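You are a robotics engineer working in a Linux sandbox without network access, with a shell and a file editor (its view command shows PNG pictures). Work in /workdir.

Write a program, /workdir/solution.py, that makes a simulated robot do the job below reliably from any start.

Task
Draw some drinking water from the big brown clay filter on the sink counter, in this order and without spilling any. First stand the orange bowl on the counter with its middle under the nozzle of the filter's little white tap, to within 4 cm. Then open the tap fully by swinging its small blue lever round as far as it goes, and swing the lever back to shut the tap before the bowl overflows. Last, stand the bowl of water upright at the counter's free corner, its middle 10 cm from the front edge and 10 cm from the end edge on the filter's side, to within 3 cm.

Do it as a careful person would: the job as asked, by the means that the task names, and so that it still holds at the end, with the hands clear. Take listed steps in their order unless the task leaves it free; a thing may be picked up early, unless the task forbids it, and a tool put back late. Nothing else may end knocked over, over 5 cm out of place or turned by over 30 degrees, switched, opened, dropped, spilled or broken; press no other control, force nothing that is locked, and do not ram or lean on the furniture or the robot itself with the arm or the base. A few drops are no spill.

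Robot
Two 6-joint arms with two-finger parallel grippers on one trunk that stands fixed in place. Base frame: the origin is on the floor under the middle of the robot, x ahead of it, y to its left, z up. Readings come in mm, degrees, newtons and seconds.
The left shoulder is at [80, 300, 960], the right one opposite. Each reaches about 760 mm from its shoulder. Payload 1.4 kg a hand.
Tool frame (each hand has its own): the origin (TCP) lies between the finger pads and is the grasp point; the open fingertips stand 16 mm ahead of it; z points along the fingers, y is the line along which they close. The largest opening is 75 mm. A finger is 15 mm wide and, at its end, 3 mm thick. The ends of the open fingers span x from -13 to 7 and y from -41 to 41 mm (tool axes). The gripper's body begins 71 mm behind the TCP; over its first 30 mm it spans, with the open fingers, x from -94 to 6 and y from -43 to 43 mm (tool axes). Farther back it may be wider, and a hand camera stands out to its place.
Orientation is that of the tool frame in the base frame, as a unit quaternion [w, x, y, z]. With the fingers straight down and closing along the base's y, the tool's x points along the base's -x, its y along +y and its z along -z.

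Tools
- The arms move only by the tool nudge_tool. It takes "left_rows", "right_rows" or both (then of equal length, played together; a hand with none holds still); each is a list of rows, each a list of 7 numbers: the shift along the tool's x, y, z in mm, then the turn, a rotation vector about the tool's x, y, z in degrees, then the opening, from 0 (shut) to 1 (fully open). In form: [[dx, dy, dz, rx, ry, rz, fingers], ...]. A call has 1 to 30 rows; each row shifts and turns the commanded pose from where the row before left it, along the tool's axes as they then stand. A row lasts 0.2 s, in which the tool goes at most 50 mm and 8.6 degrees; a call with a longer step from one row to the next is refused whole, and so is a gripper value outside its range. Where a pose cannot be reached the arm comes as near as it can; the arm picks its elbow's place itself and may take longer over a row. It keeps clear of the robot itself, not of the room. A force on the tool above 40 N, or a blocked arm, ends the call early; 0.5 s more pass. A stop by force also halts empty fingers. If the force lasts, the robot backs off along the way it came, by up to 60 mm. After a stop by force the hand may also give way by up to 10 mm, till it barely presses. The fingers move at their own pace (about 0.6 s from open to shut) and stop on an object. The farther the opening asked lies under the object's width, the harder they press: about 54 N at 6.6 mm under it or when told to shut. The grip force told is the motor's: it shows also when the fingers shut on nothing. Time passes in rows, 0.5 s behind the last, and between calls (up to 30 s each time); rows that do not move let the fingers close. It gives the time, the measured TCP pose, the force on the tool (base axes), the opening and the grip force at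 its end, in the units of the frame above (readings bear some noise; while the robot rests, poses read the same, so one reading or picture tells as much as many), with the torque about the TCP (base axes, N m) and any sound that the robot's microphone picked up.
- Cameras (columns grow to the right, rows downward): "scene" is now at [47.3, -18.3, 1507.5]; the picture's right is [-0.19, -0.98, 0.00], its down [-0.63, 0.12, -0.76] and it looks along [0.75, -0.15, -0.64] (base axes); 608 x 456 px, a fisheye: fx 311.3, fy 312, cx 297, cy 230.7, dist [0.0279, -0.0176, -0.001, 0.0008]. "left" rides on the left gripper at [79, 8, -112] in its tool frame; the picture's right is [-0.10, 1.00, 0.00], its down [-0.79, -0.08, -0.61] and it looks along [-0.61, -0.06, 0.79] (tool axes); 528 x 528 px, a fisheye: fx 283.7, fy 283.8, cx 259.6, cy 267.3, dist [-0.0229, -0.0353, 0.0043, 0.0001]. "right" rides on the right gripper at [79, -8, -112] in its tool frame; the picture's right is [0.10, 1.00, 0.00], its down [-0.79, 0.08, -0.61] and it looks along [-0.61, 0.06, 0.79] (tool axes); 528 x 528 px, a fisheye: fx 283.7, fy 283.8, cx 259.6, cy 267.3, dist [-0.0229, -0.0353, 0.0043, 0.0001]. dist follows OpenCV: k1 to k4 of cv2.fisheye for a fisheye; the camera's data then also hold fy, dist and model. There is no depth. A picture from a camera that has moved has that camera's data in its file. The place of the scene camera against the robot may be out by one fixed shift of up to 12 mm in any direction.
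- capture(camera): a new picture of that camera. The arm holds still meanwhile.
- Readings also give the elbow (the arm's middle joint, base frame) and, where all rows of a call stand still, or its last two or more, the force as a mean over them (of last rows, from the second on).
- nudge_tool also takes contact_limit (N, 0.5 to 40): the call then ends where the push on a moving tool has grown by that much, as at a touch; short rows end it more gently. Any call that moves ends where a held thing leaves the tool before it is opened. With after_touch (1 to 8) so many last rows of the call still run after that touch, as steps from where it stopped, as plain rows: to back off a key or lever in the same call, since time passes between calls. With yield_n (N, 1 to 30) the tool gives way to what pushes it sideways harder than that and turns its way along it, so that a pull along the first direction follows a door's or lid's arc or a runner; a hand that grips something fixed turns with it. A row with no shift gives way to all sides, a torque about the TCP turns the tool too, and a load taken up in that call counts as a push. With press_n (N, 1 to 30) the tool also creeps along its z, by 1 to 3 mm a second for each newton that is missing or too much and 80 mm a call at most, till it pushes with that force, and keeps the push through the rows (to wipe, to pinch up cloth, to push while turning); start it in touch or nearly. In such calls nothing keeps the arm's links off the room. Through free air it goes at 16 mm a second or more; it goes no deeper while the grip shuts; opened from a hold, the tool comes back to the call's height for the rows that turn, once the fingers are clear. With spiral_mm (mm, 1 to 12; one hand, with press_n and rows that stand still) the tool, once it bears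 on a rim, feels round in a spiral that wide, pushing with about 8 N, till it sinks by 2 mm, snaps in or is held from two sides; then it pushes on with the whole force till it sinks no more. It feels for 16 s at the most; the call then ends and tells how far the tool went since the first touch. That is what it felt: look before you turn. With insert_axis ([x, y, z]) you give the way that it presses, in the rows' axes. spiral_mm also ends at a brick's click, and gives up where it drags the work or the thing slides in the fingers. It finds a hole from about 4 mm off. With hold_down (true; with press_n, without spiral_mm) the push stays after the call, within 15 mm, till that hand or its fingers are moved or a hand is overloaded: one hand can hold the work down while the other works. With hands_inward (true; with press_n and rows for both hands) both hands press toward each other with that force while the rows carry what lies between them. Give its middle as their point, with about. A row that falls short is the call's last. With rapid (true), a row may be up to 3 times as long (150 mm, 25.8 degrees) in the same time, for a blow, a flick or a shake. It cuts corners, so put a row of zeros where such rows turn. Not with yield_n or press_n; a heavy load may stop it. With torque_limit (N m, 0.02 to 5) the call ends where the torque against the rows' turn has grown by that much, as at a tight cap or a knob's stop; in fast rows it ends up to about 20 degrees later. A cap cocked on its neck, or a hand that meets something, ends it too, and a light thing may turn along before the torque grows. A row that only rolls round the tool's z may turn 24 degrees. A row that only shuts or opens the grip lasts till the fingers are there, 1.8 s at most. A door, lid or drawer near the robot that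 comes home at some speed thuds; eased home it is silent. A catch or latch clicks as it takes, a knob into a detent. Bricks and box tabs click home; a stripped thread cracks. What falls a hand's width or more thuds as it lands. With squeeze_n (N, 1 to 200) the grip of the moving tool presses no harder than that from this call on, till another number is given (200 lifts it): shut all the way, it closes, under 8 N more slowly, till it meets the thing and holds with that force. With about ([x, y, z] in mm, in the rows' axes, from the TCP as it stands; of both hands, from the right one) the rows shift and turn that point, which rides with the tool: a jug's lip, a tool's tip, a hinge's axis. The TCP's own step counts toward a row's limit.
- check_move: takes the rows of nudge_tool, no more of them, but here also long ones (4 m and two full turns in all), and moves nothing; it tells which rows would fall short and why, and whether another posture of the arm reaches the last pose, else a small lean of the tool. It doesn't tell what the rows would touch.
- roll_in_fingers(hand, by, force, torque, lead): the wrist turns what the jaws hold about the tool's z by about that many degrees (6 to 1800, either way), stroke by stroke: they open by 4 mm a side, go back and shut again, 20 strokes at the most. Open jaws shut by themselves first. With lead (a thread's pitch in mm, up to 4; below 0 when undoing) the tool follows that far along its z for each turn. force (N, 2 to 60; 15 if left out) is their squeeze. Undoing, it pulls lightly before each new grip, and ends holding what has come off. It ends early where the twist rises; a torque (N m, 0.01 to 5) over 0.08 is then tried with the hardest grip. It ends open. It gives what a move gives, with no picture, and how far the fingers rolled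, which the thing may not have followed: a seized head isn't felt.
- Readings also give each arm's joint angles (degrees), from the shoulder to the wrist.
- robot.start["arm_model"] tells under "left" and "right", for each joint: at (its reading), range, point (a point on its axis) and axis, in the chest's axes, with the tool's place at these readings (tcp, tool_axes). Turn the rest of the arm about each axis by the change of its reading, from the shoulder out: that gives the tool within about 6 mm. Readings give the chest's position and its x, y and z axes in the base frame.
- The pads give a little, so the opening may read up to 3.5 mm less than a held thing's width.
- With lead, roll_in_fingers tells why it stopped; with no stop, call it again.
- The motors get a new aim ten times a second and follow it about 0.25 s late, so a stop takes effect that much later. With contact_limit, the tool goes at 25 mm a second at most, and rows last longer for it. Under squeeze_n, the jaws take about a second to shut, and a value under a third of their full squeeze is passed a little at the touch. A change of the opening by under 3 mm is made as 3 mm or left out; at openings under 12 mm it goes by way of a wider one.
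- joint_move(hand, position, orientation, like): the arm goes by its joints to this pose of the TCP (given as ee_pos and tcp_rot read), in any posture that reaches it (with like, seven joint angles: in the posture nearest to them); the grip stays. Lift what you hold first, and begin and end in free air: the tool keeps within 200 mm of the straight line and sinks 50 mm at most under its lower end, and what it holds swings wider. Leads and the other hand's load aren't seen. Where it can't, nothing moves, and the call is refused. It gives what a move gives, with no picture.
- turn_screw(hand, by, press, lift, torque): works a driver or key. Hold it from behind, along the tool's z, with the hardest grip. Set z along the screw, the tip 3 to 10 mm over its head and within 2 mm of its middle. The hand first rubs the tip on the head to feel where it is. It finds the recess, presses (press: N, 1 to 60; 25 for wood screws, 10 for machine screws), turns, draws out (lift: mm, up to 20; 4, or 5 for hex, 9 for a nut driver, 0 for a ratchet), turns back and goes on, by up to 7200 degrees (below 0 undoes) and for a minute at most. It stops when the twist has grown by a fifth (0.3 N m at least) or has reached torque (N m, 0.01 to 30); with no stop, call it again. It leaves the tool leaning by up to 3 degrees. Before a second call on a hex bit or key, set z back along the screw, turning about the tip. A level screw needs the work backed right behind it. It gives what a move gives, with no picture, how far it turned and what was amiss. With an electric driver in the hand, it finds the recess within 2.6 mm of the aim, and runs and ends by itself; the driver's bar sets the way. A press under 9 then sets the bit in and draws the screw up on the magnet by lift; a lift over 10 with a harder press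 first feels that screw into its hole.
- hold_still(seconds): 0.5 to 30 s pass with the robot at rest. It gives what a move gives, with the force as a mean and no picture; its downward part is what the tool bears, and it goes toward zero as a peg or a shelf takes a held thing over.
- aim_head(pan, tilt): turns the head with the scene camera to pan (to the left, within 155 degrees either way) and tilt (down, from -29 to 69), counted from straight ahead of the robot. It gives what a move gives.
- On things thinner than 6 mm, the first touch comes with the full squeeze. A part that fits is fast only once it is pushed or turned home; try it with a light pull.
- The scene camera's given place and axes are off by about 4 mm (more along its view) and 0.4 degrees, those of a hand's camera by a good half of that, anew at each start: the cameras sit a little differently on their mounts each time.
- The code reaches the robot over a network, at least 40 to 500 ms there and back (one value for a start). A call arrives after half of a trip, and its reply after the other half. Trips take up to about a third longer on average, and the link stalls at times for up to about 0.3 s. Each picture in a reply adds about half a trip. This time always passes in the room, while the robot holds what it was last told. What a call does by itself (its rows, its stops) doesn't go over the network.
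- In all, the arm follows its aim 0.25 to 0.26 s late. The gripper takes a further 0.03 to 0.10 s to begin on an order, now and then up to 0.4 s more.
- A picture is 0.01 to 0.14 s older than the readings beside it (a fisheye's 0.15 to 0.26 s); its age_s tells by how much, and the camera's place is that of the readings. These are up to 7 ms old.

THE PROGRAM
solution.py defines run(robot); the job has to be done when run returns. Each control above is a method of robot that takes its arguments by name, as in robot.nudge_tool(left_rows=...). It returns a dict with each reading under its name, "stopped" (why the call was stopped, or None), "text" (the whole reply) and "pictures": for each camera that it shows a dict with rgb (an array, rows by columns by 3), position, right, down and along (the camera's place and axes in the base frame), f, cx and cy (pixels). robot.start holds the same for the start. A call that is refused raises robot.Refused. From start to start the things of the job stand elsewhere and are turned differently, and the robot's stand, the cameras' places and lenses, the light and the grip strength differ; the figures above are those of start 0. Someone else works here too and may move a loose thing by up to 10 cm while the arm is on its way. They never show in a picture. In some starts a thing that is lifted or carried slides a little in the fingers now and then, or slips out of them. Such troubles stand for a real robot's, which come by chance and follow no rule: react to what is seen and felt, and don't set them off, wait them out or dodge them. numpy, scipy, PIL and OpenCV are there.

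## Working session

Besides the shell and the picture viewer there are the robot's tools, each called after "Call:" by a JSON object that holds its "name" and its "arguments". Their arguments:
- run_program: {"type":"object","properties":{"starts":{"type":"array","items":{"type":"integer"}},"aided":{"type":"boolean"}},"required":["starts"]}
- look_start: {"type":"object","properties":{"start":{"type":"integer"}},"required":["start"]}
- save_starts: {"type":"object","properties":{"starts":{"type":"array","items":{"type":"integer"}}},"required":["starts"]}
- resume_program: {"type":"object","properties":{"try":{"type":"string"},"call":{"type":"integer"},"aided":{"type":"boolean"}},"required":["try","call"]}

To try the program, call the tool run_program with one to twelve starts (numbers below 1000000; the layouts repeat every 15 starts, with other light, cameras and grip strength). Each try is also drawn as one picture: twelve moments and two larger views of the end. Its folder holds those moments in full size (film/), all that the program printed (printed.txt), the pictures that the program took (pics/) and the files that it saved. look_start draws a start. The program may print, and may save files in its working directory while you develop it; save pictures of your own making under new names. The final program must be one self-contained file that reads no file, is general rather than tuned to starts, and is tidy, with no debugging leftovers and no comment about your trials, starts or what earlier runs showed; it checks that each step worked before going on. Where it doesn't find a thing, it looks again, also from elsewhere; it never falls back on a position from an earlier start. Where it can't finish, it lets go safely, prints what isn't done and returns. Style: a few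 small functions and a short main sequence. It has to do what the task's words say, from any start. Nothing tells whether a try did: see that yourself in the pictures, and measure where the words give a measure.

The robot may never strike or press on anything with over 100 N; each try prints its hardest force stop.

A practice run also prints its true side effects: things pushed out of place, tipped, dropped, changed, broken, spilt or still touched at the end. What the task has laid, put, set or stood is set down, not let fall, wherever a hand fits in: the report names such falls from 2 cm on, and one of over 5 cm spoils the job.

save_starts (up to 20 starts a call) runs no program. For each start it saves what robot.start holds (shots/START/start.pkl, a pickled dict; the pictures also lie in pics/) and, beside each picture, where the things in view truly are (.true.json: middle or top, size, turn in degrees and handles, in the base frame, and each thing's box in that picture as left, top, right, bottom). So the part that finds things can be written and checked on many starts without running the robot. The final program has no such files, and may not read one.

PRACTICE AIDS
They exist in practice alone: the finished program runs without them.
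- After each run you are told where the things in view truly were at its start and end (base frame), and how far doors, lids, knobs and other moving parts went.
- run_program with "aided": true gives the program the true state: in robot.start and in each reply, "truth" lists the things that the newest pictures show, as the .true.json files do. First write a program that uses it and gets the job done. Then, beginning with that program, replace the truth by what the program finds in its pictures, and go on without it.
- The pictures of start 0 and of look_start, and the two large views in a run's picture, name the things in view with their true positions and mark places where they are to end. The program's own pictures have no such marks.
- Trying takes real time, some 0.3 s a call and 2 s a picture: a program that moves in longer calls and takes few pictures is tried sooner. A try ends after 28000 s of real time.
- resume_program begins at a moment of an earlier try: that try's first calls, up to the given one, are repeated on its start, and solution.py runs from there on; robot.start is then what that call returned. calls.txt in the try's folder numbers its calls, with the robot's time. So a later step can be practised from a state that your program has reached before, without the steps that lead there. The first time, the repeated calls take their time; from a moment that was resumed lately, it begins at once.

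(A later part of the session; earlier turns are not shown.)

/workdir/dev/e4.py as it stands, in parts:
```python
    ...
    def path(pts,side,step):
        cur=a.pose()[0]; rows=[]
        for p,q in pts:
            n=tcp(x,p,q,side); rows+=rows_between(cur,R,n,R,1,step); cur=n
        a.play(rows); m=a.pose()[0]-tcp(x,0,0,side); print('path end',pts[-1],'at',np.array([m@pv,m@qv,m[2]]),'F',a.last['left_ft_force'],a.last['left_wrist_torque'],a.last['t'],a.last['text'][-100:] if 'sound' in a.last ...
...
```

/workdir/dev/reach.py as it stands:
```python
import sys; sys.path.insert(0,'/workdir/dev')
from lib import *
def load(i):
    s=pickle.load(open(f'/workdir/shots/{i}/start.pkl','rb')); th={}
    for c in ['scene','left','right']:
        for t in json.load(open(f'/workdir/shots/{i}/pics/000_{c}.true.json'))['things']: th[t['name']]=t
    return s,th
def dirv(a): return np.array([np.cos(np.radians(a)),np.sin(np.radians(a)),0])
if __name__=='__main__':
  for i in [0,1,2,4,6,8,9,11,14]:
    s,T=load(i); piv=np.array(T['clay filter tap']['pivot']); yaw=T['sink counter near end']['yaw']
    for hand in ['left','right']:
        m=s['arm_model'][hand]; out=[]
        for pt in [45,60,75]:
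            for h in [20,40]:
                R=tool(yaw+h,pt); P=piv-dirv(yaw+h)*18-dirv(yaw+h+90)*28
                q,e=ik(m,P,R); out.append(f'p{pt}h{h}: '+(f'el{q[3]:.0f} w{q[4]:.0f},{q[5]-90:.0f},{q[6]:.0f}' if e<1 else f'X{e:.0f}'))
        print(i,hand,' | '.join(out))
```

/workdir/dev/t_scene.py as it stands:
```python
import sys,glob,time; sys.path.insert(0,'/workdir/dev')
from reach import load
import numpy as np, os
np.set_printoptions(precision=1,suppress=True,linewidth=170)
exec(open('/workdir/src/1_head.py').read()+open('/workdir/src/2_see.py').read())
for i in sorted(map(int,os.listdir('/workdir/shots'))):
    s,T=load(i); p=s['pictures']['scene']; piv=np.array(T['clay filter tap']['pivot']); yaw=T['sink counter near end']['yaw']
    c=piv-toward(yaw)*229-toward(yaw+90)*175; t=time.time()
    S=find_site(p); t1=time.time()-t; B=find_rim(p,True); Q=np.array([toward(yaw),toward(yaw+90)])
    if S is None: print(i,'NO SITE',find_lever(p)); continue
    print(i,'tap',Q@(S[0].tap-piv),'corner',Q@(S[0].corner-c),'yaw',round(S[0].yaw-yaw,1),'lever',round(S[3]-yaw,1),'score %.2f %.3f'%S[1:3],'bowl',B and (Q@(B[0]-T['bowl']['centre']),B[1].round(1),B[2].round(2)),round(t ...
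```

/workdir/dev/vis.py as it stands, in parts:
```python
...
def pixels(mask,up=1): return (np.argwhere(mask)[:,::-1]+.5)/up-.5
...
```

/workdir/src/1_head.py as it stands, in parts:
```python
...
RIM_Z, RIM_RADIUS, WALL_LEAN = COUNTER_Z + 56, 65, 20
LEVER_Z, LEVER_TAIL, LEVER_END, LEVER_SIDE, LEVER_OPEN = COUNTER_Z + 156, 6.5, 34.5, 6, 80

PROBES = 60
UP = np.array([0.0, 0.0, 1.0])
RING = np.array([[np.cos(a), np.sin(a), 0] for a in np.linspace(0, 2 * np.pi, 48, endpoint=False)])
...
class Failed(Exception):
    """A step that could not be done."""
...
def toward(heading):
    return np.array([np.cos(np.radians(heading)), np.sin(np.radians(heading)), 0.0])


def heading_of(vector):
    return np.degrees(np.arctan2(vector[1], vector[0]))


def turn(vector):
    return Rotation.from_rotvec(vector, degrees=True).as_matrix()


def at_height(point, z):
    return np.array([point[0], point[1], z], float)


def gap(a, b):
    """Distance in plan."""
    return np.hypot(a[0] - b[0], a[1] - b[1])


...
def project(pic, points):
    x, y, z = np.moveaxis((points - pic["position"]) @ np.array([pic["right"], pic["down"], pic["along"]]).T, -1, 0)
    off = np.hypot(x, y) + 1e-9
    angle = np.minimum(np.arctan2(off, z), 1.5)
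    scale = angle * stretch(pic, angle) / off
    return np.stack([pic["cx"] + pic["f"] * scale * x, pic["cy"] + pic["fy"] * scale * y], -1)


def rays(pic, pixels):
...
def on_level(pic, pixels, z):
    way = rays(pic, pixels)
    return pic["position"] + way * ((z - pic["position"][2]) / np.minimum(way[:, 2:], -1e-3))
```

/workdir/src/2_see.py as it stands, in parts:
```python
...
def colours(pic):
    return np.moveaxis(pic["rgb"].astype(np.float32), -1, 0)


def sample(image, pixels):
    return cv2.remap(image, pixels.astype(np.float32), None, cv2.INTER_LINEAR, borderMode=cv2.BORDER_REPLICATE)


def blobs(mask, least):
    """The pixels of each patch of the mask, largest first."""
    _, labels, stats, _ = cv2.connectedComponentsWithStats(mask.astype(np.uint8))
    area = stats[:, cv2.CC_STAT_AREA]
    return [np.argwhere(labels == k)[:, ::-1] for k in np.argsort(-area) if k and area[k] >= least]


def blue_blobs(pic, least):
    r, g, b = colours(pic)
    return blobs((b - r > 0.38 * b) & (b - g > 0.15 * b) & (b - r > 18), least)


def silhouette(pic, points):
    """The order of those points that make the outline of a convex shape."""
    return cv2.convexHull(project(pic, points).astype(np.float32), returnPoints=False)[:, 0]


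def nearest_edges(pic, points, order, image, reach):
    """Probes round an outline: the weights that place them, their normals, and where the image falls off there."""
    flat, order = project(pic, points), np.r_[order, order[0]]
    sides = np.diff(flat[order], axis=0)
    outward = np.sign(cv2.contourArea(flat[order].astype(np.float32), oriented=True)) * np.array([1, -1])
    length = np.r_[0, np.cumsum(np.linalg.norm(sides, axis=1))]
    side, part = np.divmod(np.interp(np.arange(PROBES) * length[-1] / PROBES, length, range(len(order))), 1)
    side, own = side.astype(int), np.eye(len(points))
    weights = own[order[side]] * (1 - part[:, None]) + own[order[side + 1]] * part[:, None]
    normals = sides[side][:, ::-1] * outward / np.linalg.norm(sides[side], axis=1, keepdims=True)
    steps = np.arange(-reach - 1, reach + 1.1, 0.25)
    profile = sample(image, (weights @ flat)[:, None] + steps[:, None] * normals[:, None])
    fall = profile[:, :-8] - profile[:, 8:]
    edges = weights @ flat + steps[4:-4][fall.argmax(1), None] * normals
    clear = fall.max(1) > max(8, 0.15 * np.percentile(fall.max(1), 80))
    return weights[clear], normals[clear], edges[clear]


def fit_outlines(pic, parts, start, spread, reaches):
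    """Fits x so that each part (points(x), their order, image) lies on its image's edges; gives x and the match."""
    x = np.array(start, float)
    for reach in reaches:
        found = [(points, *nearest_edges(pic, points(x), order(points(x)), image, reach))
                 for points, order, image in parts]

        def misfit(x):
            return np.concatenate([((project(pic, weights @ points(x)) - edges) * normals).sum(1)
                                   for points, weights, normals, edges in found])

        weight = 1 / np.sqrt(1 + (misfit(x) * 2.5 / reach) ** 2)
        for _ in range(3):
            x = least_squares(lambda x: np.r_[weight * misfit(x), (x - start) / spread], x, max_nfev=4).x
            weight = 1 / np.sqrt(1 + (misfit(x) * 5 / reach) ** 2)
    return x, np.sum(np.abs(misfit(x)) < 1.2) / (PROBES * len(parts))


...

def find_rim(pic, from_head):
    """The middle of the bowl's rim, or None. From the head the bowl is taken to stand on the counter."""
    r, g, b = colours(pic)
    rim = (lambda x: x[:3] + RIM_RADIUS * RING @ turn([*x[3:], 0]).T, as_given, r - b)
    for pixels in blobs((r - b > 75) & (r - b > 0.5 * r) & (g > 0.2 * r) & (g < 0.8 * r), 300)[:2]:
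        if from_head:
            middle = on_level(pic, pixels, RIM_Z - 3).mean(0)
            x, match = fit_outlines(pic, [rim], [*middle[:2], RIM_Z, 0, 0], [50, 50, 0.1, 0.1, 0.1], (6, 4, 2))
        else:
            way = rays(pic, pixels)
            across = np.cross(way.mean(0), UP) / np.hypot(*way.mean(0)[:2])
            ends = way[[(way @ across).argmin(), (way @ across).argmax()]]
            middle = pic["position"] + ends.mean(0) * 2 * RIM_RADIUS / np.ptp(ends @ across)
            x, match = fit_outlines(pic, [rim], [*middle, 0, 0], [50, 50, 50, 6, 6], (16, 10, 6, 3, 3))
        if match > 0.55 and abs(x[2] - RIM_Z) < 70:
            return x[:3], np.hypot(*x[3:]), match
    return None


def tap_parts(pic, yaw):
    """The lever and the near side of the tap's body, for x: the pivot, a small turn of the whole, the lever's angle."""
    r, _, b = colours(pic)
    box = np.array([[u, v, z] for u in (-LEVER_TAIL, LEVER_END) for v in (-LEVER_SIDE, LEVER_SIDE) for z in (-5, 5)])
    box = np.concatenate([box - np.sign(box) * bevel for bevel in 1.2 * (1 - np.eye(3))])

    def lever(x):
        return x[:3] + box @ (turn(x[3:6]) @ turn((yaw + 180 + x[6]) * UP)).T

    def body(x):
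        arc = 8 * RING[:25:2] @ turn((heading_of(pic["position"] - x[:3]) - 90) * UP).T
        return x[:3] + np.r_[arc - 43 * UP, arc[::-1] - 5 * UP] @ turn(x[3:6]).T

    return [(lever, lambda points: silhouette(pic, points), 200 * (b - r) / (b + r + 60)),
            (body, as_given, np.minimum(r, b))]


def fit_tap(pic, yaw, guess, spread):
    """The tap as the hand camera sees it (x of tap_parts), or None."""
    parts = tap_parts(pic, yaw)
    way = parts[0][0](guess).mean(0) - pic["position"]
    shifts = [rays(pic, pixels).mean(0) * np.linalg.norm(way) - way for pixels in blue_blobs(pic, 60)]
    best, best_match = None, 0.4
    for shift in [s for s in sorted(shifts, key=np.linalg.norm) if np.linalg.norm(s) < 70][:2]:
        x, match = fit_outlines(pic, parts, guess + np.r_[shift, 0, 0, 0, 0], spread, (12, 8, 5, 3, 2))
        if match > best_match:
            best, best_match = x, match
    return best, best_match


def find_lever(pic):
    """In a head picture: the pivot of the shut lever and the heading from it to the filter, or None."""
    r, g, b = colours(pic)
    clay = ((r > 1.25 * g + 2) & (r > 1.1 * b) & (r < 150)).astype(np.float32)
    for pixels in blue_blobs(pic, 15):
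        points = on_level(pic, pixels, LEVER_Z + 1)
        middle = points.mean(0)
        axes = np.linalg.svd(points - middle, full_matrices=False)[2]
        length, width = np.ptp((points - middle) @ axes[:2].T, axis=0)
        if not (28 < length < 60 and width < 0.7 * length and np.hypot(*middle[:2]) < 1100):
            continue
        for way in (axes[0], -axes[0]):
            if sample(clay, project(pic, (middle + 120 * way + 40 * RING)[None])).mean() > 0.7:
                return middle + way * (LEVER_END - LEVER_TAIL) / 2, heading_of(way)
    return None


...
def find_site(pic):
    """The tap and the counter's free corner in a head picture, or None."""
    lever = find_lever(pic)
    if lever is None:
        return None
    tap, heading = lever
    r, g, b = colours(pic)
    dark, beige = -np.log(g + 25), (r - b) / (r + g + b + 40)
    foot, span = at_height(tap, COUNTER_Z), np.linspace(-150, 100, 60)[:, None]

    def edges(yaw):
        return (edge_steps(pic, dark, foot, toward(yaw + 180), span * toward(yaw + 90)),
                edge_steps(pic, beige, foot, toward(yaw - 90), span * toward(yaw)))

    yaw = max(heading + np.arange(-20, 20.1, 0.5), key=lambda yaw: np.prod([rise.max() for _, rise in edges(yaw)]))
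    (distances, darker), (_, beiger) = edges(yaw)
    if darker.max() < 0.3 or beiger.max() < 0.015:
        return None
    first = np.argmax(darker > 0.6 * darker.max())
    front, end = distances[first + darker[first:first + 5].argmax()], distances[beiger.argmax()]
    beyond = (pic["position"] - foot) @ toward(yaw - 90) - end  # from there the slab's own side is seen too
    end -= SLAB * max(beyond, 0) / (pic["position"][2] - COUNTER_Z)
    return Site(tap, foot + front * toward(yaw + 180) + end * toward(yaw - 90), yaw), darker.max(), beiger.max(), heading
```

View /tmp/m.png

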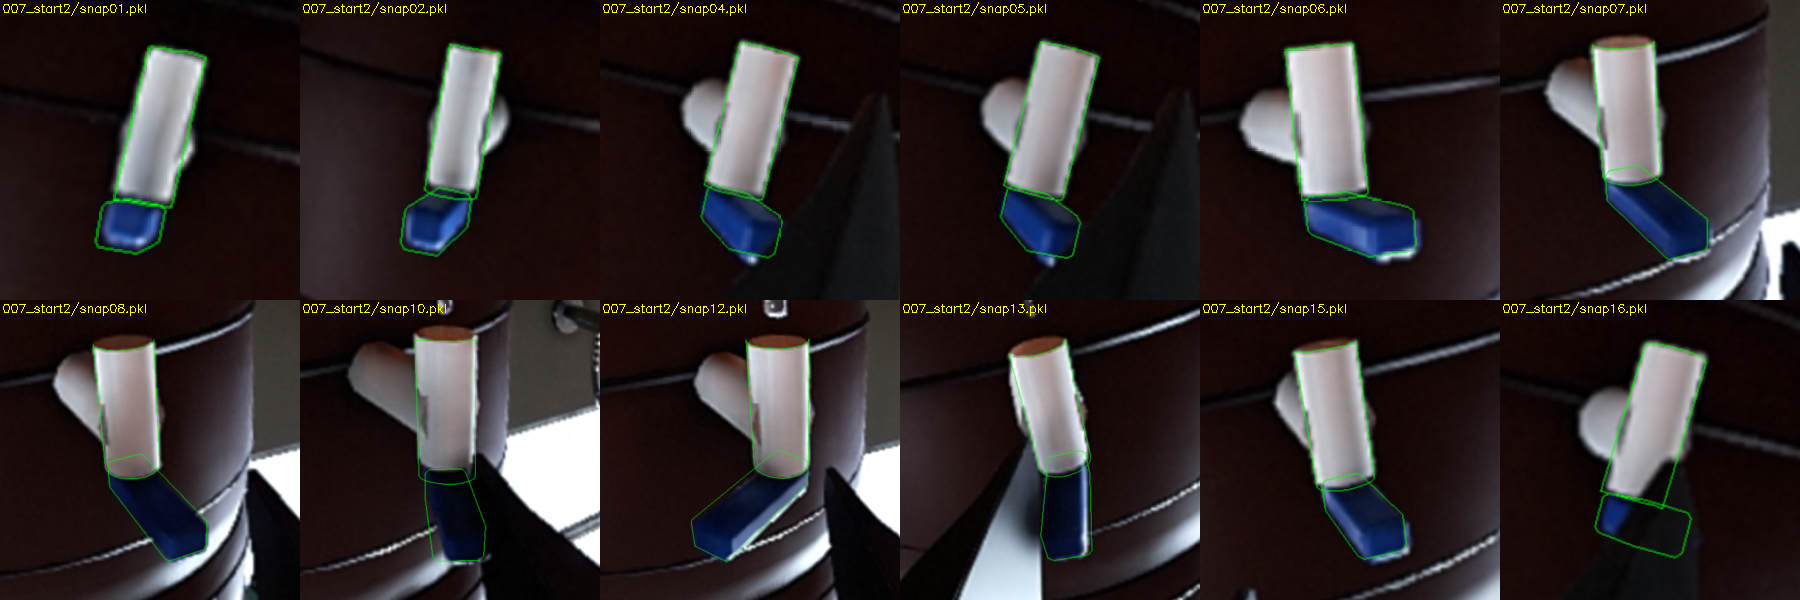

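```bash
cd /workdir; cat > /tmp/a.py <<'E'
import sys; sys.path.insert(0,'/workdir/dev')
from reach import load
import numpy as np
from PIL import Image
exec(open('/workdir/src/1_head.py').read()+open('/workdir/src/2_see.py').read())
s,T=load(9); p=s['pictures']['scene']; piv=np.array(T['clay filter tap']['pivot'])
c=project(p,piv[None])[0]; print(c)
x,y=c.round().astype(int)
print([ (len(b),b.mean(0)) for b in blue_blobs(p,5)])
r,g,b=colours(p)
print(p['rgb'][y-3:y+4,x-14:x+4:2].transpose(2,0,1))
for px in blue_blobs(p,15):
    P=on_level(p,px,LEVER_Z+1); m=P.mean(0); ax=np.linalg.svd(P-m,full_matrices=False)[2]; print(m,np.ptp((P-m)@ax[:2].T,axis=0))
    for w in (ax[0],-ax[0]): print(sample(p['rgb'].astype(np.float32),project(p,(m+120*w+40*RING[::6])[None])).round()[0].tolist())
im=Image.fromarray(p['rgb']); W=Image.new('RGB',(608+456,456)); W.paste(im,(0,0)); W.paste(im.crop((x-38,y-38,x+38,y+38)).resize((456,456),Image.NEAREST),(608,0)); W.save('/tmp/m.png')
E
python3 /tmp/a.py
```

```text
[355.6  64.8]
[(340, array([71.9, 86.1])), (279, array([54.1, 98.5])), (143, array([ 34.7, 109.8])), (120, array([352.3,  63.7]))]
[[[ 28  35  19  12  28  79  95  83  30]
  [ 26  33  17  31  70  88  89  54  31]
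  [ 28  32  24  76 107  86  65  18  92]
  [ 31  32  36 112 119  78  29  12 111]
  [ 35  33  31  92 105  42  17  56 117]
  [ 36  32  25  38  53  16  54  88 124]
  [ 37  31  21  24  11  45  88 103 129]]

 [[ 30  35  17  17  51 124 154 135  64]
  [ 26  33  21  52 113 145 147  97  52]
  [ 29  32  35 114 165 147 113  47 105]
  [ 31  33  52 159 179 133  64  29 119]
  [ 36  36  51 138 158  81  38  64 121]
  [ 37  34  42  79  95  41  65  92 128]
  [ 38  32  33  54  40  58  93 105 132]]

 [[ 28  33  18  32  88 182 220 202 112]
  [ 25  32  29  81 164 212 216 157  85]
  [ 27  32  54 156 223 215 178  93 122]
  [ 29  35  80 211 239 197 117  58 124]
  [ 34  39  85 197 219 136  74  78 119]
  [ 36  39  79 142 151  80  83  94 121]
  [ 36  35  66 114  88  81  97 100 124]]]
[ 662.2  614.3 1027. ] [172.9  50.7]
[[153.0, 161.0, 158.0], [148.0, 170.0, 176.0], [253.0, 255.0, 246.0], [124.0, 137.0, 134.0], [152.0, 167.0, 164.0], [255.0, 254.0, 247.0], [254.0, 254.0, 246.0], [255.0, 255.0, 246.0]]
[[124.0, 126.0, 120.0], [53.0, 48.0, 38.0], [52.0, 48.0, 38.0], [50.0, 47.0, 38.0], [48.0, 45.0, 37.0], [6.0, 15.0, 56.0], [101.0, 101.0, 94.0], [72.0, 71.0, 63.0]]
[ 626.   665.9 1027. ] [147.3  51.9]
[[243.0, 248.0, 246.0], [253.0, 254.0, 249.0], [173.0, 187.0, 182.0], [94.0, 104.0, 103.0], [82.0, 91.0, 91.0], [104.0, 114.0, 113.0], [190.0, 201.0, 195.0], [254.0, 254.0, 246.0]]
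[[53.0, 48.0, 39.0], [58.0, 53.0, 42.0], [56.0, 52.0, 40.0], [56.0, 51.0, 40.0], [52.0, 46.0, 37.0], [21.0, 23.0, 45.0], [49.0, 45.0, 38.0], [50.0, 46.0, 38.0]]
[ 600.5  735.6 1027. ] [125.4  40.2]
[[62.0, 57.0, 46.0], [67.0, 61.0, 50.0], [75.0, 70.0, 58.0], [53.0, 49.0, 42.0], [72.0, 67.0, 56.0], [75.0, 69.0, 60.0], [48.0, 48.0, 58.0], [58.0, 53.0, 42.0]]
[[70.0, 102.0, 126.0], [124.0, 133.0, 133.0], [96.0, 108.0, 106.0], [96.0, 106.0, 105.0], [41.0, 46.0, 46.0], [91.0, 101.0, 100.0], [168.0, 181.0, 177.0], [254.0, 255.0, 249.0]]
[ 626.2 -143.2 1027. ] [64.  22.2]
[[74.0, 79.0, 76.0], [132.0, 139.0, 135.0], [167.0, 178.0, 173.0], [164.0, 174.0, 169.0], [143.0, 151.0, 148.0], [97.0, 102.0, 98.0], [51.0, 55.0, 53.0], [68.0, 69.0, 68.0]]
[[21.0, 6.0, 3.0], [27.0, 10.0, 6.0], [26.0, 7.0, 4.0], [23.0, 6.0, 4.0], [23.0, 6.0, 4.0], [21.0, 6.0, 4.0], [19.0, 7.0, 5.0], [23.0, 7.0, 4.0]]
```

View /tmp/m.png

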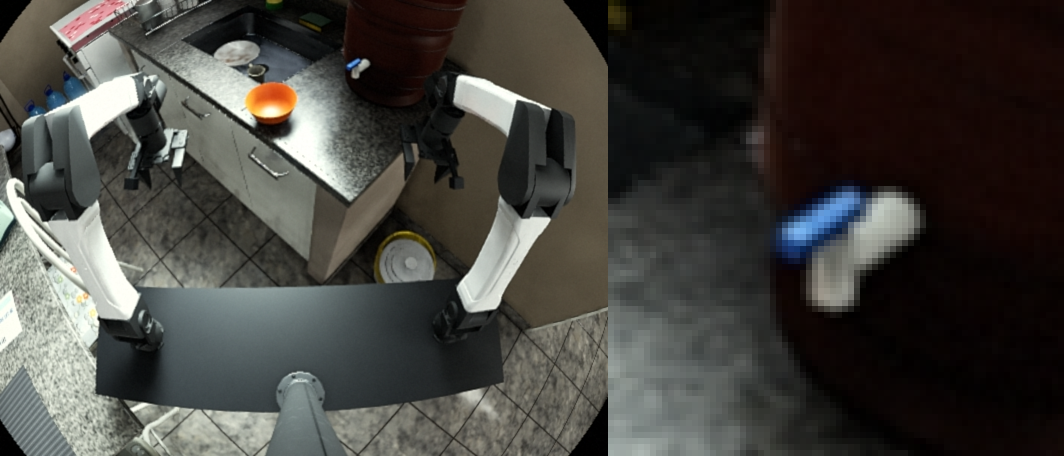

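```bash
cd /workdir; python3 - <<'E'
s=open('src/2_see.py').read()
s=s.replace('''    for pixels in blue_blobs(pic, 15):
        points = on_level(pic, pixels, LEVER_Z + 1)
''','''    for pixels in blue_blobs(pic, 15):
        blue = (b - r)[pixels[:, 1], pixels[:, 0]]
        points = on_level(pic, pixels[blue > 0.45 * blue.max()], LEVER_Z + 1)
''').replace("if not (28 < length < 60 and","if not (25 < length < 70 and")
s=s.replace('''        found = [(points, *nearest_edges(pic, points(x), order(points(x)), image, reach))
                 for points, order, image in parts]
''','''        found, in_front = [], []
        for points, order, image in parts:
            found.append((points, *nearest_edges(pic, points(x), order(points(x)), image, reach, in_front)))
            in_front.append(project(pic, points(x)).astype(np.float32))
''').replace("def nearest_edges(pic, points, order, image, reach):","def nearest_edges(pic, points, order, image, reach, in_front):")
s=s.replace('''    return weights[clear], normals''','''    for outline in in_front:
        clear &= [cv2.pointPolygonTest(outline, probe.tolist(), True) < -1 for probe in weights @ flat]
    return weights[clear], normals''')
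s=s.replace('''    return [(lever, lambda points: silhouette(pic, points), 200 * (b - r) / (b + r + 60)),
            (body, as_given, np.minimum(r, b))]''','''    return [(body, as_given, np.minimum(r, b)),
            (lever, lambda points: silhouette(pic, points), 200 * (b - r) / (b + r + 60))]''').replace("parts[0][0](guess)","parts[1][0](guess)").replace('"""The lever and the near side of the tap\'s body,','"""The near side of the tap\'s body and its lever,')
s=s.replace('''[50, 50, 0.1, 0.1, 0.1], (6, 4, 2))''','''[50, 50, 0.1, 0.1, 0.1], (12, 8, 4, 2))''')
open('src/2_see.py','w').write(s)
E
python3 dev/t_hand.py tap '007*' | cut -d'|' -f2; python3 dev/t_scene.py | sed 's/np.float64//g; s/array//'
```

```text
 tap [-14.8   7.7  -1.4] rot [-1.1  1.6  1.8] ang 0.0/0.0 m 0.73 d 343 0.08s
 tap [-9.1  5.2 -3.5] rot [0.8 2.4 1.3] ang 0.0/0.0 m 0.80 d 309 0.08s
 tap [-2.4 -1.  -4.1] rot [-1.1 -2.4  3.2] ang 0.0/0.0 m 0.72 d 236 0.07s
 tap [-1.7 -1.5 -3.2] rot [-1.  -3.1  4.1] ang 0.0/0.0 m 0.71 d 236 0.07s
 tap [-0.  -0.3 -3.1] rot [-0.6 -2.4  0. ] ang -0.0/0.0 m 0.77 d 240 0.07s
 tap [ 6.8  0.4 -2.2] rot [ 1.  -1.2 -0.4] ang -0.0/0.0 m 0.82 d 204 0.08s
 tap [ 7.1  1.8 -1.9] rot [ 1.1  0.8 -0.9] ang -0.0/0.0 m 0.70 d 163 0.09s
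 tap [ 4.7 -1.6 -3.1] rot [1.  3.8 0. ] ang 23.6/25.0 m 0.63 d 160 0.08s
 tap [ 6.9  2.6 -3.5] rot [1.5 3.7 0.3] ang 61.4/60.3 m 0.64 d 148 0.08s
 tap [ 5.   5.8 -4.2] rot [ 1.3  2.7 -0.4] ang 10.5/10.8 m 0.73 d 173 0.08s
 tap [ 3.3 -0.6 -2.5] rot [ 0.6 -0.9 -0.2] ang -0.0/-0.0 m 0.79 d 207 0.08s
 tap [ 4.1 -4.7 -3.9] rot [ 1.  -5.3  9.8] ang 0.1/-0.0 m 0.46 d 252 0.08s
0 tap [ 4.2 13.3] corner [ 8.2 10.6] yaw 0.3 lever 6.8 score 1.44 0.028 bowl (([0.5, 8.9]), (0.0), (0.97)) 0.11
1 tap [ 1.  -4.1] corner [ 9.3 -1.6] yaw -0.2 lever -1.7 score 0.83 0.023 bowl (([ 0.3, -3.8]), (0.0), (0.78)) 0.11
2 tap [9.6 8.7] corner [10.   4.2] yaw -0.2 lever 2.3 score 1.54 0.031 bowl (([4.4, 7.5]), (0.0), (1.0)) 0.11
3 tap [ 0.4 11.1] corner [ 5.5 17.8] yaw -0.6 lever 2.4 score 0.59 0.023 bowl (([-1.5, 13.7]), (0.0), (0.67)) 0.1
4 tap [4.1 3.9] corner [6.2 3.7] yaw -0.3 lever 7.7 score 1.23 0.020 bowl (([ 1.3, -1.1]), (0.0), (0.78)) 0.11
5 tap [14.1 12. ] corner [15.6  8.6] yaw 0.2 lever 8.7 score 1.22 0.031 bowl (([7.8, 7.6]), (0.0), (0.87)) 0.11
6 tap [-1.8 -7.8] corner [ 3.  -5.5] yaw -0.1 lever 6.9 score 1.20 0.024 bowl (([-4.1, -9.4]), (0.0), (0.93)) 0.11
7 tap [11.4 26. ] corner [11.9 11.5] yaw 1.1 lever 9.1 score 0.56 0.017 bowl (([ 5.1, 23.5]), (0.0), (0.63)) 0.11
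8 tap [ 8.6 19.2] corner [12.5 17.1] yaw -0.4 lever -2.9 score 0.73 0.028 bowl (([ 7.1, 16.6]), (0.0), (0.98)) 0.11
9 tap [10.1  7.6] corner [11.9 -1.2] yaw 0.9 lever 5.9 score 1.07 0.027 bowl (([4.3, 4. ]), (0.0), (0.73)) 0.11
10 tap [7.  6.9] corner [12.8  5.3] yaw 0.3 lever 3.3 score 0.87 0.035 bowl (([4.9, 4.5]), (0.0), (0.95)) 0.1
11 tap [5. 6.] corner [12.8 -0.4] yaw 0.9 lever 0.9 score 0.80 0.036 bowl (([1.2, 3.3]), (0.0), (0.9)) 0.11
12 tap [24.7 10.9] corner [27.2  3.8] yaw 1.1 lever 2.6 score 1.11 0.020 bowl (([19.6,  7.9]), (0.0), (0.77)) 0.11
13 tap [16.   6.7] corner [15.   3.1] yaw 0.0 lever 5.5 score 1.14 0.034 bowl (([10.2,  4.3]), (0.0), (0.8)) 0.1
14 tap [ 8.6 13.5] corner [ 6.2 10.4] yaw -0.4 lever 10.6 score 1.21 0.024 bowl (([2. , 8.5]), (0.0), (0.87)) 0.11
15 tap [15.8 25. ] corner [14.3 20.7] yaw -0.2 lever 4.8 score 1.42 0.037 bowl (([10.4, 21. ]), (0.0), (0.97)) 0.11
16 tap [4.7 4.5] corner [ 7.7 10.4] yaw -0.6 lever 7.9 score 0.75 0.018 bowl (([-0. ,  3.3]), (0.0), (0.87)) 0.11
17 tap [5.6 7.8] corner [2.7 4.4] yaw 0.0 lever 10.0 score 1.31 0.032 bowl (([-4.8,  4.3]), (0.0), (1.0)) 0.1
24 tap [4.3 6.2] corner [6.2 5.1] yaw -0.4 lever 3.6 score 1.19 0.032 bowl (([1.5, 4.2]), (0.0), (0.82)) 0.1
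26 tap [20.2 11. ] corner [20.8  2.5] yaw -0.1 lever 1.9 score 0.87 0.037 bowl (([15., 10.]), (0.0), (0.77)) 0.1
41 tap [ 9.4 -5.7] corner [ 13.6 -11.8] yaw -0.2 lever -1.2 score 0.82 0.042 bowl (([ 5.1, -6.9]), (0.0), (0.82)) 0.11
56 tap [15.9  9. ] corner [15.4  1.3] yaw 0.2 lever 1.7 score 0.80 0.029 bowl (([8.9, 7.4]), (0.0), (0.9)) 0.11
1001 tap [9.5 9.9] corner [11.2  2.6] yaw -0.4 lever 0.6 score 0.84 0.032 bowl (([3.9, 9.9]), (0.0), (0.85)) 0.1
5003 tap [3.2 7.5] corner [5.8 8.5] yaw -0.1 lever 3.9 score 0.86 0.025 bowl (([-1.2,  6.1]), (0.0), (0.95)) 0.11
77777 tap [ 9.1 14.6] corner [ 6.5 13.7] yaw -0.5 lever 4.5 score 1.25 0.037 bowl (([ 3.1, 15.2]), (0.0), (0.77)) 0.1
```

```bash
cd /workdir; python3 - <<'E'
s=open('src/2_see.py').read()
s=s.replace("return x[:3], np.hypot(*x[3:]), match","return x[:3]").replace("    return best, best_match\n","    return best\n").replace("yaw), darker.max(), beiger.max(), heading","yaw)")
a=s.index("def find_rim"); b=s.index("def tap_parts")
s=s[:a]+'''def find_rim(pic, height=None):
    """The middle of the bowl's rim, or None. With a height, the rim is taken to be level there."""
    r, g, b = colours(pic)
    rim = [(lambda x: x[:3] + RIM_RADIUS * RING @ turn([*x[3:], 0]).T, as_given, r - b)]
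    for pixels in blobs((r - b > 75) & (r - b > 0.5 * r) & (g > 0.2 * r) & (g < 0.8 * r), 300)[:2]:
        if height:
            middle = at_height(on_level(pic, pixels, height - 3).mean(0), height)
            x, match = fit_outlines(pic, rim, [*middle, 0, 0], [50, 50, 0.1, 0.1, 0.1], (12, 8, 4, 2))
        else:
            way = rays(pic, pixels)
            across = toward(heading_of(way.mean(0)) + 90)
            ends = way[[(way @ across).argmin(), (way @ across).argmax()]]
            middle = pic["position"] + ends.mean(0) * 2 * RIM_RADIUS / np.ptp(ends @ across)
            x, match = fit_outlines(pic, rim, [*middle, 0, 0], [50, 50, 50, 6, 6], (16, 10, 6, 3, 3))
        if match > (0.4 if height else 0.55) and abs(x[2] - RIM_Z) < 70:
            return x[:3]
    return None


'''+s[b:]
open('src/2_see.py','w').write(s)
h=open('src/1_head.py').read()
h=h.replace('''PROBES = 60
''','''TIP_AHEAD, HALF_OPEN = 16, 37.5
LEFT, RIGHT = 1, -1
PLAY = np.array([0.12, 0.55, 0.45, 0.4, 0.25, 0.25])  # by how much friction keeps each joint behind its aim
HEAD_VIEWS = [(5, 48), (-10, 40), (20, 55), (-30, 48), (40, 45)]
LIFT = 17  # the bowl is carried this low, so that a slip does no harm
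FILL_TIME = 12  # seconds from opening the tap to shutting it

PROBES = 60
''').replace('''def at_height(''','''def hand_axes(heading, pitch, lean=0):
    """Tool axes with the fingers pitched up from straight down toward the heading, leaning about it."""
    return Rotation.from_euler("ZXY", [heading, -lean, -pitch], degrees=True).as_matrix() @ np.diag([-1, 1, -1])


def at_height(''')
open('src/1_head.py','w').write(h)
E
cat > src/3_arm.py <<'E'


# ---------------------------------------------------------------- moving

class Arm:
    """The left arm, moved in straight lines with the play of its joints allowed for."""

    def __init__(self, robot):
        self.robot, self.state, self.opening, self.lag = robot, robot.start, 1.0, np.zeros(6)

    @property
    def position(self):
        return np.array(self.state["left_ee_pos"], float)

    @property
    def axes(self):
        return Rotation.from_quat(np.roll(self.state["left_tcp_rot"], -1)).as_matrix()

    def picture(self):
        return self.robot.capture(camera="left")["pictures"]["left"]

    def jacobian(self):
        """The tool's shift and turn for one degree at each joint."""
        model = self.robot.start["arm_model"]["left"]
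        axes, shift, lines = np.eye(3), np.zeros(3), []
        for axis, point, at, now in zip(model["axis"], model["point"], model["at"], self.state["left_joint angles"]):
            if any(axis):
                lines.append((axes @ axis, axes @ point + shift))
                step = turn(np.multiply(axis, now - at))
                axes, shift = axes @ step, shift + axes @ (point - step @ point)
        tcp = axes @ model["tcp"] + shift
        return np.array([np.r_[np.radians(np.cross(axis, tcp - point)), axis] for axis, point in lines]).T

    def stroke(self, points, axes, speed):
        """One pass through the points; tells whether it ran to its end."""
        position, now, jacobian, rows = self.position, self.axes, self.jacobian(), []
        for point in points:
            move = np.r_[point - position, Rotation.from_matrix(axes @ now.T).as_rotvec(degrees=True)]
            count = 1 + int(max(np.linalg.norm(move[:3]) / (0.2 * speed), np.linalg.norm(move[3:]) / 5))
            for _ in range(count):
                lag = np.clip(self.lag + 5 * np.linalg.lstsq(jacobian, move / count, rcond=1e-3)[0], -PLAY, PLAY)
                step, self.lag = move / count + jacobian @ (lag - self.lag), lag
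                rows.append([*(step.reshape(2, 3) @ now).ravel().tolist(), self.opening])
                now = turn(move[3:] / count) @ now
            position = point
        for first in range(0, len(rows), 30):
            self.state = self.robot.nudge_tool(left_rows=rows[first:first + 30])
            if self.state["stopped"]:
                return False
        return True

    def go(self, point, axes, speed=120, within=10):
        """Goes to the pose, correcting by the readings; tells whether it got there."""
        for _ in range(4):
            if not self.stroke([point], axes, speed):
                return False
            if np.linalg.norm(self.position - point) < within:
                return True
        return np.linalg.norm(self.position - point) < within + 4

    def grip(self, opening):
        self.opening = opening
        self.state = self.robot.nudge_tool(left_rows=[[0, 0, 0, 0, 0, 0, opening]])

    def wait(self, seconds):
        self.state = self.robot.hold_still(seconds=float(max(seconds, 0.5)))

    def holds(self):
        return self.opening == 0 and self.state["left_opening"] > 1.0


class Head:
    """The head camera, which looks about when a thing is not in its view."""

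    def __init__(self, robot):
        self.robot, self.aim = robot, None

    def find(self, finder, *args, views=HEAD_VIEWS):
        for view in views:
            if view != self.aim:
                self.aim = view
                self.robot.aim_head(pan=view[0], tilt=view[1])
            found = finder(self.robot.capture(camera="scene")["pictures"]["scene"], *args)
            if found is not None:
                return found
        return None
E
cat > src/4_job.py <<'E'


# ---------------------------------------------------------------- the bowl

def rim_grip(site, rim, up=0, back=0):
    """The pose that pinches the bowl's wall on its left side, or a pose above and behind that one."""
    heading = site.yaw + 35
    return rim + 60 * toward(heading + 90) - back * toward(heading) + (up - 10) * UP, hand_axes(heading, 56, WALL_LEAN)


def park(arm):
    """Takes the hand back to where it hides nothing from the head."""
    arm.go(np.array([330.0, 320.0, 1060.0]), hand_axes(0, 50), within=30)


def take_bowl(arm, site, rim):
    """Closes in on the rim, looking anew at each stop, and pinches it; tells whether the bowl is held."""
    near = False
    for _ in range(6):
        arm.opening = 0.55
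        if not arm.go(*rim_grip(site, rim, *((55, 15) if near else (90, 70))), within=5 if near else 15):
            return False
        seen = find_rim(arm.picture())
        if seen is None:
            return False
        rim, moved = seen, np.linalg.norm(seen - rim)
        if near and moved < 12:
            if arm.go(*rim_grip(site, rim, 28), 60, 2.5) and arm.go(*rim_grip(site, rim), 40, 2.5):
                arm.grip(0)
            return arm.holds()
        near = moved < 45
    return False


def carry_bowl(arm, shift):
    """Lifts the bowl just off the counter, moves it by the shift and lowers it till the counter bears it."""
    start, axes = arm.position, arm.axes
    for part in np.linspace(0, 1, 2 + int(np.linalg.norm(shift) / 50)):
        if not (arm.go(start + part * shift + LIFT * UP, axes, 45, 4) and arm.holds()):
            break
    place = arm.position
    if arm.holds():
        arm.go(at_height(place, start[2] + 4), axes, 25, 4)
    for _ in range(4):
        height = arm.position[2]
        if not (arm.holds() and arm.stroke([at_height(place, height - 9)], axes, 25)) or height - arm.position[2] < 4:
            break


def leave_bowl(arm, site):
    """Opens the fingers, lifts them off the rim and draws back."""
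    arm.grip(0.55)
    start, axes = arm.position, arm.axes
    if not any(arm.go(start + 42 * UP, axes, 50, 6) for _ in range(2)):
        raise Failed("the hand does not come free of the bowl")
    arm.go(start + 90 * UP - 70 * toward(site.yaw + 35), axes, within=20)


def place_bowl(arm, head, site, goal, within):
    """Stands the bowl with its middle at the goal, and takes it up again till the head sees it there."""
    for _ in range(7):
        rim = head.find(find_rim, RIM_Z, views=HEAD_VIEWS[:1])
        if rim is None:
            park(arm)
            rim = head.find(find_rim, RIM_Z)
        if rim is None:
            raise Failed("the bowl is not to be seen")
        if gap(rim, goal) < within:
            return
        if take_bowl(arm, site, rim):
            held = head.find(find_rim, RIM_Z, views=HEAD_VIEWS[:1])
            carry_bowl(arm, at_height(goal - (rim if held is None else held), 0))
        leave_bowl(arm, site)
    raise Failed("the bowl could not be brought to its place")


# ---------------------------------------------------------------- the tap

class Lever:
    """Works the tap's lever with the open hand as a fork: its left finger opens, its right finger shuts.

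    A fingertip's place is told from the pivot: so far out toward the hand, and so far to the right.
    """

    READY = (24, -30)
    OPENING = [(22, 10), (19, 22), (14, 34)]
    SHUTTING = [(-3, 45), (-3, 20), (8, 11), (16, 0), (23, -14), (24, -28)]

    def __init__(self, arm, site):
        self.arm, self.yaw, self.axes = arm, site.yaw, hand_axes(site.yaw + 20, 90)
        self.tap = np.r_[site.tap, 0, 0, 0, 0]

    def tcp(self, out, right, finger=LEFT):
        return self.tap[:3] - self.axes @ [0, right + finger * HALF_OPEN, out + TIP_AHEAD] - UP

    def look(self, angle, spread):
        """Fits the tap anew; gives the lever's angle, or None."""
        tap = fit_tap(self.arm.picture(), self.yaw, np.r_[self.tap[:6], angle], np.r_[30, 30, 30, spread])
        if tap is not None:
            self.tap = tap
            return tap[6]
        return None

    def approach(self):
        self.arm.opening = 1.0
        for out, up, within in ((105, 30, 15), (60, 0, 5), (self.READY[0], 0, 2.5)):
            for aside in (0, 12, -12):
                if (self.arm.go(self.tcp(out, self.READY[1] + aside * out / 60) + up * UP, self.axes, 100, within)
                        and self.look(0, [2, 2, 2, 0.1]) is not None):
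                    break
            else:
                raise Failed("the hand cannot get to the tap")

    def swing(self, path, finger, angle):
        """Swings the lever along the path toward the angle; tells whether it is then seen there."""
        self.arm.go(self.tcp(*self.READY), self.axes, 60, 3)
        self.arm.stroke([self.tcp(*tip, finger) for tip in path], self.axes, 45)
        self.arm.stroke([self.tcp(27, 12 * finger, finger), self.tcp(*self.READY)], self.axes, 90)
        seen = self.look(angle, [0.2, 0.2, 0.2, 30])
        return seen is not None and abs(seen - angle) < 5

    def leave(self):
        self.arm.go(self.tcp(110, self.READY[1]) + 30 * UP, self.axes, within=20)


def draw_water(arm, site):
    """Opens the tap fully over the bowl, lets it run and shuts it."""
    lever = Lever(arm, site)
    lever.approach()
    began = arm.state["t"]
    try:
        if not any(lever.swing(lever.OPENING, LEFT, LEVER_OPEN) for _ in range(2)):
            raise Failed("the lever is not seen at its stop")
        arm.wait(began + FILL_TIME - arm.state["t"])
    finally:
        shut = any(lever.swing(lever.SHUTTING, RIGHT, 0) for _ in range(4))
        lever.leave()
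    if not shut:
        raise Failed("the lever is not seen shut")


# ---------------------------------------------------------------- the job

def run(robot):
    arm, head = Arm(robot), Head(robot)
    try:
        arm.go(arm.position + 100 * UP, arm.axes, within=25)
        park(arm)
        site = head.find(find_site)
        if site is None:
            raise Failed("the tap and the counter's corner are not to be seen")
        place_bowl(arm, head, site, site.tap - 28 * toward(site.yaw), 12)
        draw_water(arm, site)
        place_bowl(arm, head, site, site.corner + 100 * (toward(site.yaw) + toward(site.yaw + 90)), 12)
        park(arm)
    except (Failed, robot.Refused) as trouble:
        print("Not done:", trouble)
E
cat > dev/hooks.py <<'E'


# ======== DEV HOOKS
import pickle, sys
np.set_printoptions(precision=1, suppress=True, linewidth=170)
_S = dict(n=0, t=0, truth={}, match=[])
def _note(r):
    _S['t'] = r.get('t', _S['t'])
    for t in r.get('truth', []) or []: _S['truth'][t['name']] = t
def _wrap(obj, name, after):
    f = getattr(obj, name) if not isinstance(obj, dict) else obj[name]
    def g(*a, **k):
        out = f(*a, **k); after(out, *a, **k); return out
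    if isinstance(obj, dict): obj[name] = g
    else: setattr(obj, name, g)
def _p(*a): print('%6.1f' % _S['t'], *a)
def _stroke(ok, arm, points, axes, speed):
    _note(arm.state)
    _p(' stroke', np.array(points[-1]), 'err', arm.position - points[-1], 'rot %.1f' % np.linalg.norm(Rotation.from_matrix(axes @ arm.axes.T).as_rotvec(degrees=True)),
       'F', arm.state['left_ft_force'], 'open', arm.state['left_opening'], 'elbow %.0f' % arm.state['left_joint angles'][3], '' if ok else 'STOPPED ' + str(arm.state['stopped']),
       [l for l in arm.state['text'].split('\n') if 'sound' in l] or '')
_wrap(Arm, 'stroke', _stroke)
_wrap(Arm, 'go', lambda ok, *a, **k: ok or _p(' GO FAILED'))
_wrap(Arm, 'grip', lambda o, arm, op: _p('grip', op, arm.state['left_opening'], arm.state['left_finger_force']))
G = globals()
_wrap(G, 'fit_outlines', lambda o, *a: _S['match'].append((o[0].round(1).tolist(), round(float(o[1]), 2))))
def _m():
    m, _S['match'] = _S['match'], []; return m
def _b():
    t = _S['truth'].get('bowl'); return t and (t['centre'], t['tilt'])
_wrap(G, 'find_rim', lambda o, pic, height=None: _p('RIM', 'head' if height else 'hand', _m(), 'NONE' if o is None else '', 'true', _b(), 'snap', _S['n']))
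_wrap(G, 'fit_tap', lambda o, *a: _p('TAP', _m(), 'NONE' if o is None else '', 'true', _S['truth'].get('clay filter tap', {}).get('now'), 'snap', _S['n']))
_wrap(G, 'find_site', lambda o, *a: _p('SITE', o, 'true', _S['truth'].get('clay filter tap', {}).get('pivot')))
for _n in ('take_bowl', 'carry_bowl', 'leave_bowl', 'place_bowl', 'draw_water'):
    _wrap(G, _n, lambda o, *a, _n=_n, **k: _p('==', _n, o))
class _Robot:
    def __init__(s, r): s._r = r
    def __getattr__(s, n): return getattr(s._r, n)
    def capture(s, camera):
        r = s._r.capture(camera=camera); _note(r); _S['n'] += 1
        pickle.dump({'reply': dict(r), 'cam': camera, 'tag': ''}, open('snap%02d.pkl' % _S['n'], 'wb')); return r
_run = run
def run(robot):
    _note(robot.start); _run(_Robot(robot))
    r = _Robot(robot); r.capture('scene'); _p('END', _b())
E
cat > mk.sh <<'E'
#!/bin/sh
cd /workdir; cat src/1_head.py src/2_see.py src/3_arm.py src/4_job.py "$@" > solution.py; python3 -m py_compile solution.py && wc -l solution.py
E
chmod +x mk.sh; ./mk.sh dev/hooks.py
```

```text
547 solution.py
```

Call:
{"name": "run_program", "arguments": {"starts": [2], "aided": true}}

```text
start 2: the program ran to its end; ended at 129 s after 103 calls; force stops 0; side effects: none; picture: runs/009_start2/film.png
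truly, at the start (base frame, mm): bowl middle [513.0, 159.0, 898.0], turned 173.0 degrees; sink counter near end top [502.0, 78.0, 870.0], turned -45.0 degrees; clay filter tap middle [544.0, 0.0, 1026.0], turned to 0.0 degrees (shut 0.0, open 80.0); clay water filter middle [661.0, -116.0, 995.0], turned -135.0 degrees
truly, at the end (base frame, mm): bowl middle [419.0, 19.0, 898.0], turned 169.0 degrees; sink counter near end top [502.0, 78.0, 870.0], turned -45.0 degrees; clay filter tap middle [544.0, 0.0, 1026.0], turned to -0.0 degrees (shut 0.0, open 80.0); clay water filter middle [661.0, -116.0, 995.0], turned -135.0 degrees
truly, parts that move: clay filter tap turns from 0 (shut) to 80 (open) degrees: 0 at the start, 0 to 80 on the way, -0 at the end; sink window lever turns from 0 (shut) to 60 (open) degrees: -0 at the start, -0 to -0 on the way, -0 at the end
 0.6] open 41.4 elbow 102  
  98.7 RIM hand [([546.5, 8.9, 922.5, -0.7, -0.6], 0.78)]  true ([545.0, 9.0, 898.0], 0) snap 18
 100.4  stroke [556.7  68.1 940.5] err [ 0.4 -1.1  3.5] rot 0.4 F [-5.0, 1.6, -0.3] open 41.4 elbow 101  
 101.3  stroke [556.7  68.1 940.5] err [2.9 2.  1.3] rot 0.5 F [2.7, -0.9, 2.8] open 41.4 elbow 101  
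 102.3  stroke [556.7  68.1 940.5] err [-1.3 -0.5 -2.7] rot 0.3 F [1.4, -0.2, 1.0] open 41.4 elbow 102  
 103.2  stroke [556.7  68.1 940.5] err [-0.7  0.6 -1.8] rot 0.4 F [0.9, -0.7, -2.2] open 41.4 elbow 102  
 104.8  stroke [556.7  68.1 912.5] err [ 1.6 -2.2  5. ] rot 0.4 F [0.2, 0.4, 1.8] open 41.4 elbow 104  
 105.7  stroke [556.7  68.1 912.5] err [0.3 0.8 0.5] rot 0.2 F [0.9, -0.2, 2.1] open 41.4 elbow 105  
 105.7 grip 0 3.3 50.9
 105.7 == take_bowl True
 105.7 RIM head [([550.9, 7.8, 926.0, -0.0, -0.0], 0.47)]  true ([543.0, 10.0, 899.0], 2) snap 19
 108.7  stroke [556.6  67.9 930.3] err [ -2.3   2.5 -15.5] rot 2.2 F [-1.7, 0.4, -5.2] open 3.0 elbow 103  
 109.9  stroke [556.6  67.9 930.3] err [-1.9  2.1 -3.9] rot 1.1 F [3.4, 0.0, -2.6] open 3.0 elbow 103  
 110.8  stroke [556.6  67.9 930.3] err [-1.1  1.1 -2.1] rot 0.5 F [2.8, -1.1, -2.8] open 3.0 elbow 103  
 112.5  stroke [512.6  71.9 930.3] err [-1.8 -0.5 -4.4] rot 0.8 F [5.1, -1.5, -2.1] open 3.0 elbow 115  
 113.5  stroke [512.6  71.9 930.3] err [1.  2.  0.2] rot 0.5 F [2.0, -1.7, -3.7] open 3.0 elbow 115  
 115.4  stroke [468.6  76.  930.3] err [-1.7 -1.4 -1.5] rot 0.4 F [4.2, -1.2, -2.9] open 3.0 elbow 126  
 117.1  stroke [424.7  80.  930.3] err [ 2.  -0.2  0.7] rot 0.4 F [6.2, -3.9, -2.0] open 3.0 elbow 134  
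 118.5  stroke [426.7  79.8 917.3] err [-1.3  0.3 -0.9] rot 0.3 F [0.2, -0.2, 0.6] open 3.0 elbow 136  
 119.6  stroke [426.7  79.8 907.4] err [ 4.  -3.3  6.4] rot 0.8 F [-0.1, 0.1, 2.0] open 3.0 elbow 136  
 119.6 == carry_bowl None
 119.6 grip 0.55 41.1 0.0
 122.5  stroke [433.8  73.4 960.7] err [ 2.1 -0.6  5.6] rot 1.4 F [0.0, -1.1, -2.5] open 41.1 elbow 131  
 123.4  stroke [433.8  73.4 960.7] err [-0.3  0.2  1.3] rot 0.4 F [-0.4, 0.0, 0.2] open 41.1 elbow 130  
 125.1  stroke [ 364.8   85.4 1008.7] err [2.9 1.  2.2] rot 0.2 F [3.3, 0.1, 2.6] open 41.1 elbow 133  
 125.1 == leave_bowl None
 125.1 RIM head [([425.9, 16.2, 926.0, -0.0, -0.0], 0.67)]  true ([419.0, 19.0, 898.0], 0) snap 20
 125.1 == place_bowl None
 128.4  stroke [ 330.  320. 1060.] err [-0.4 -3.   0.8] rot 0.3 F [-1.4, -0.4, -3.2] open 41.1 elbow 122  
 128.4 END ([419.0, 19.0, 898.0], 0)
```

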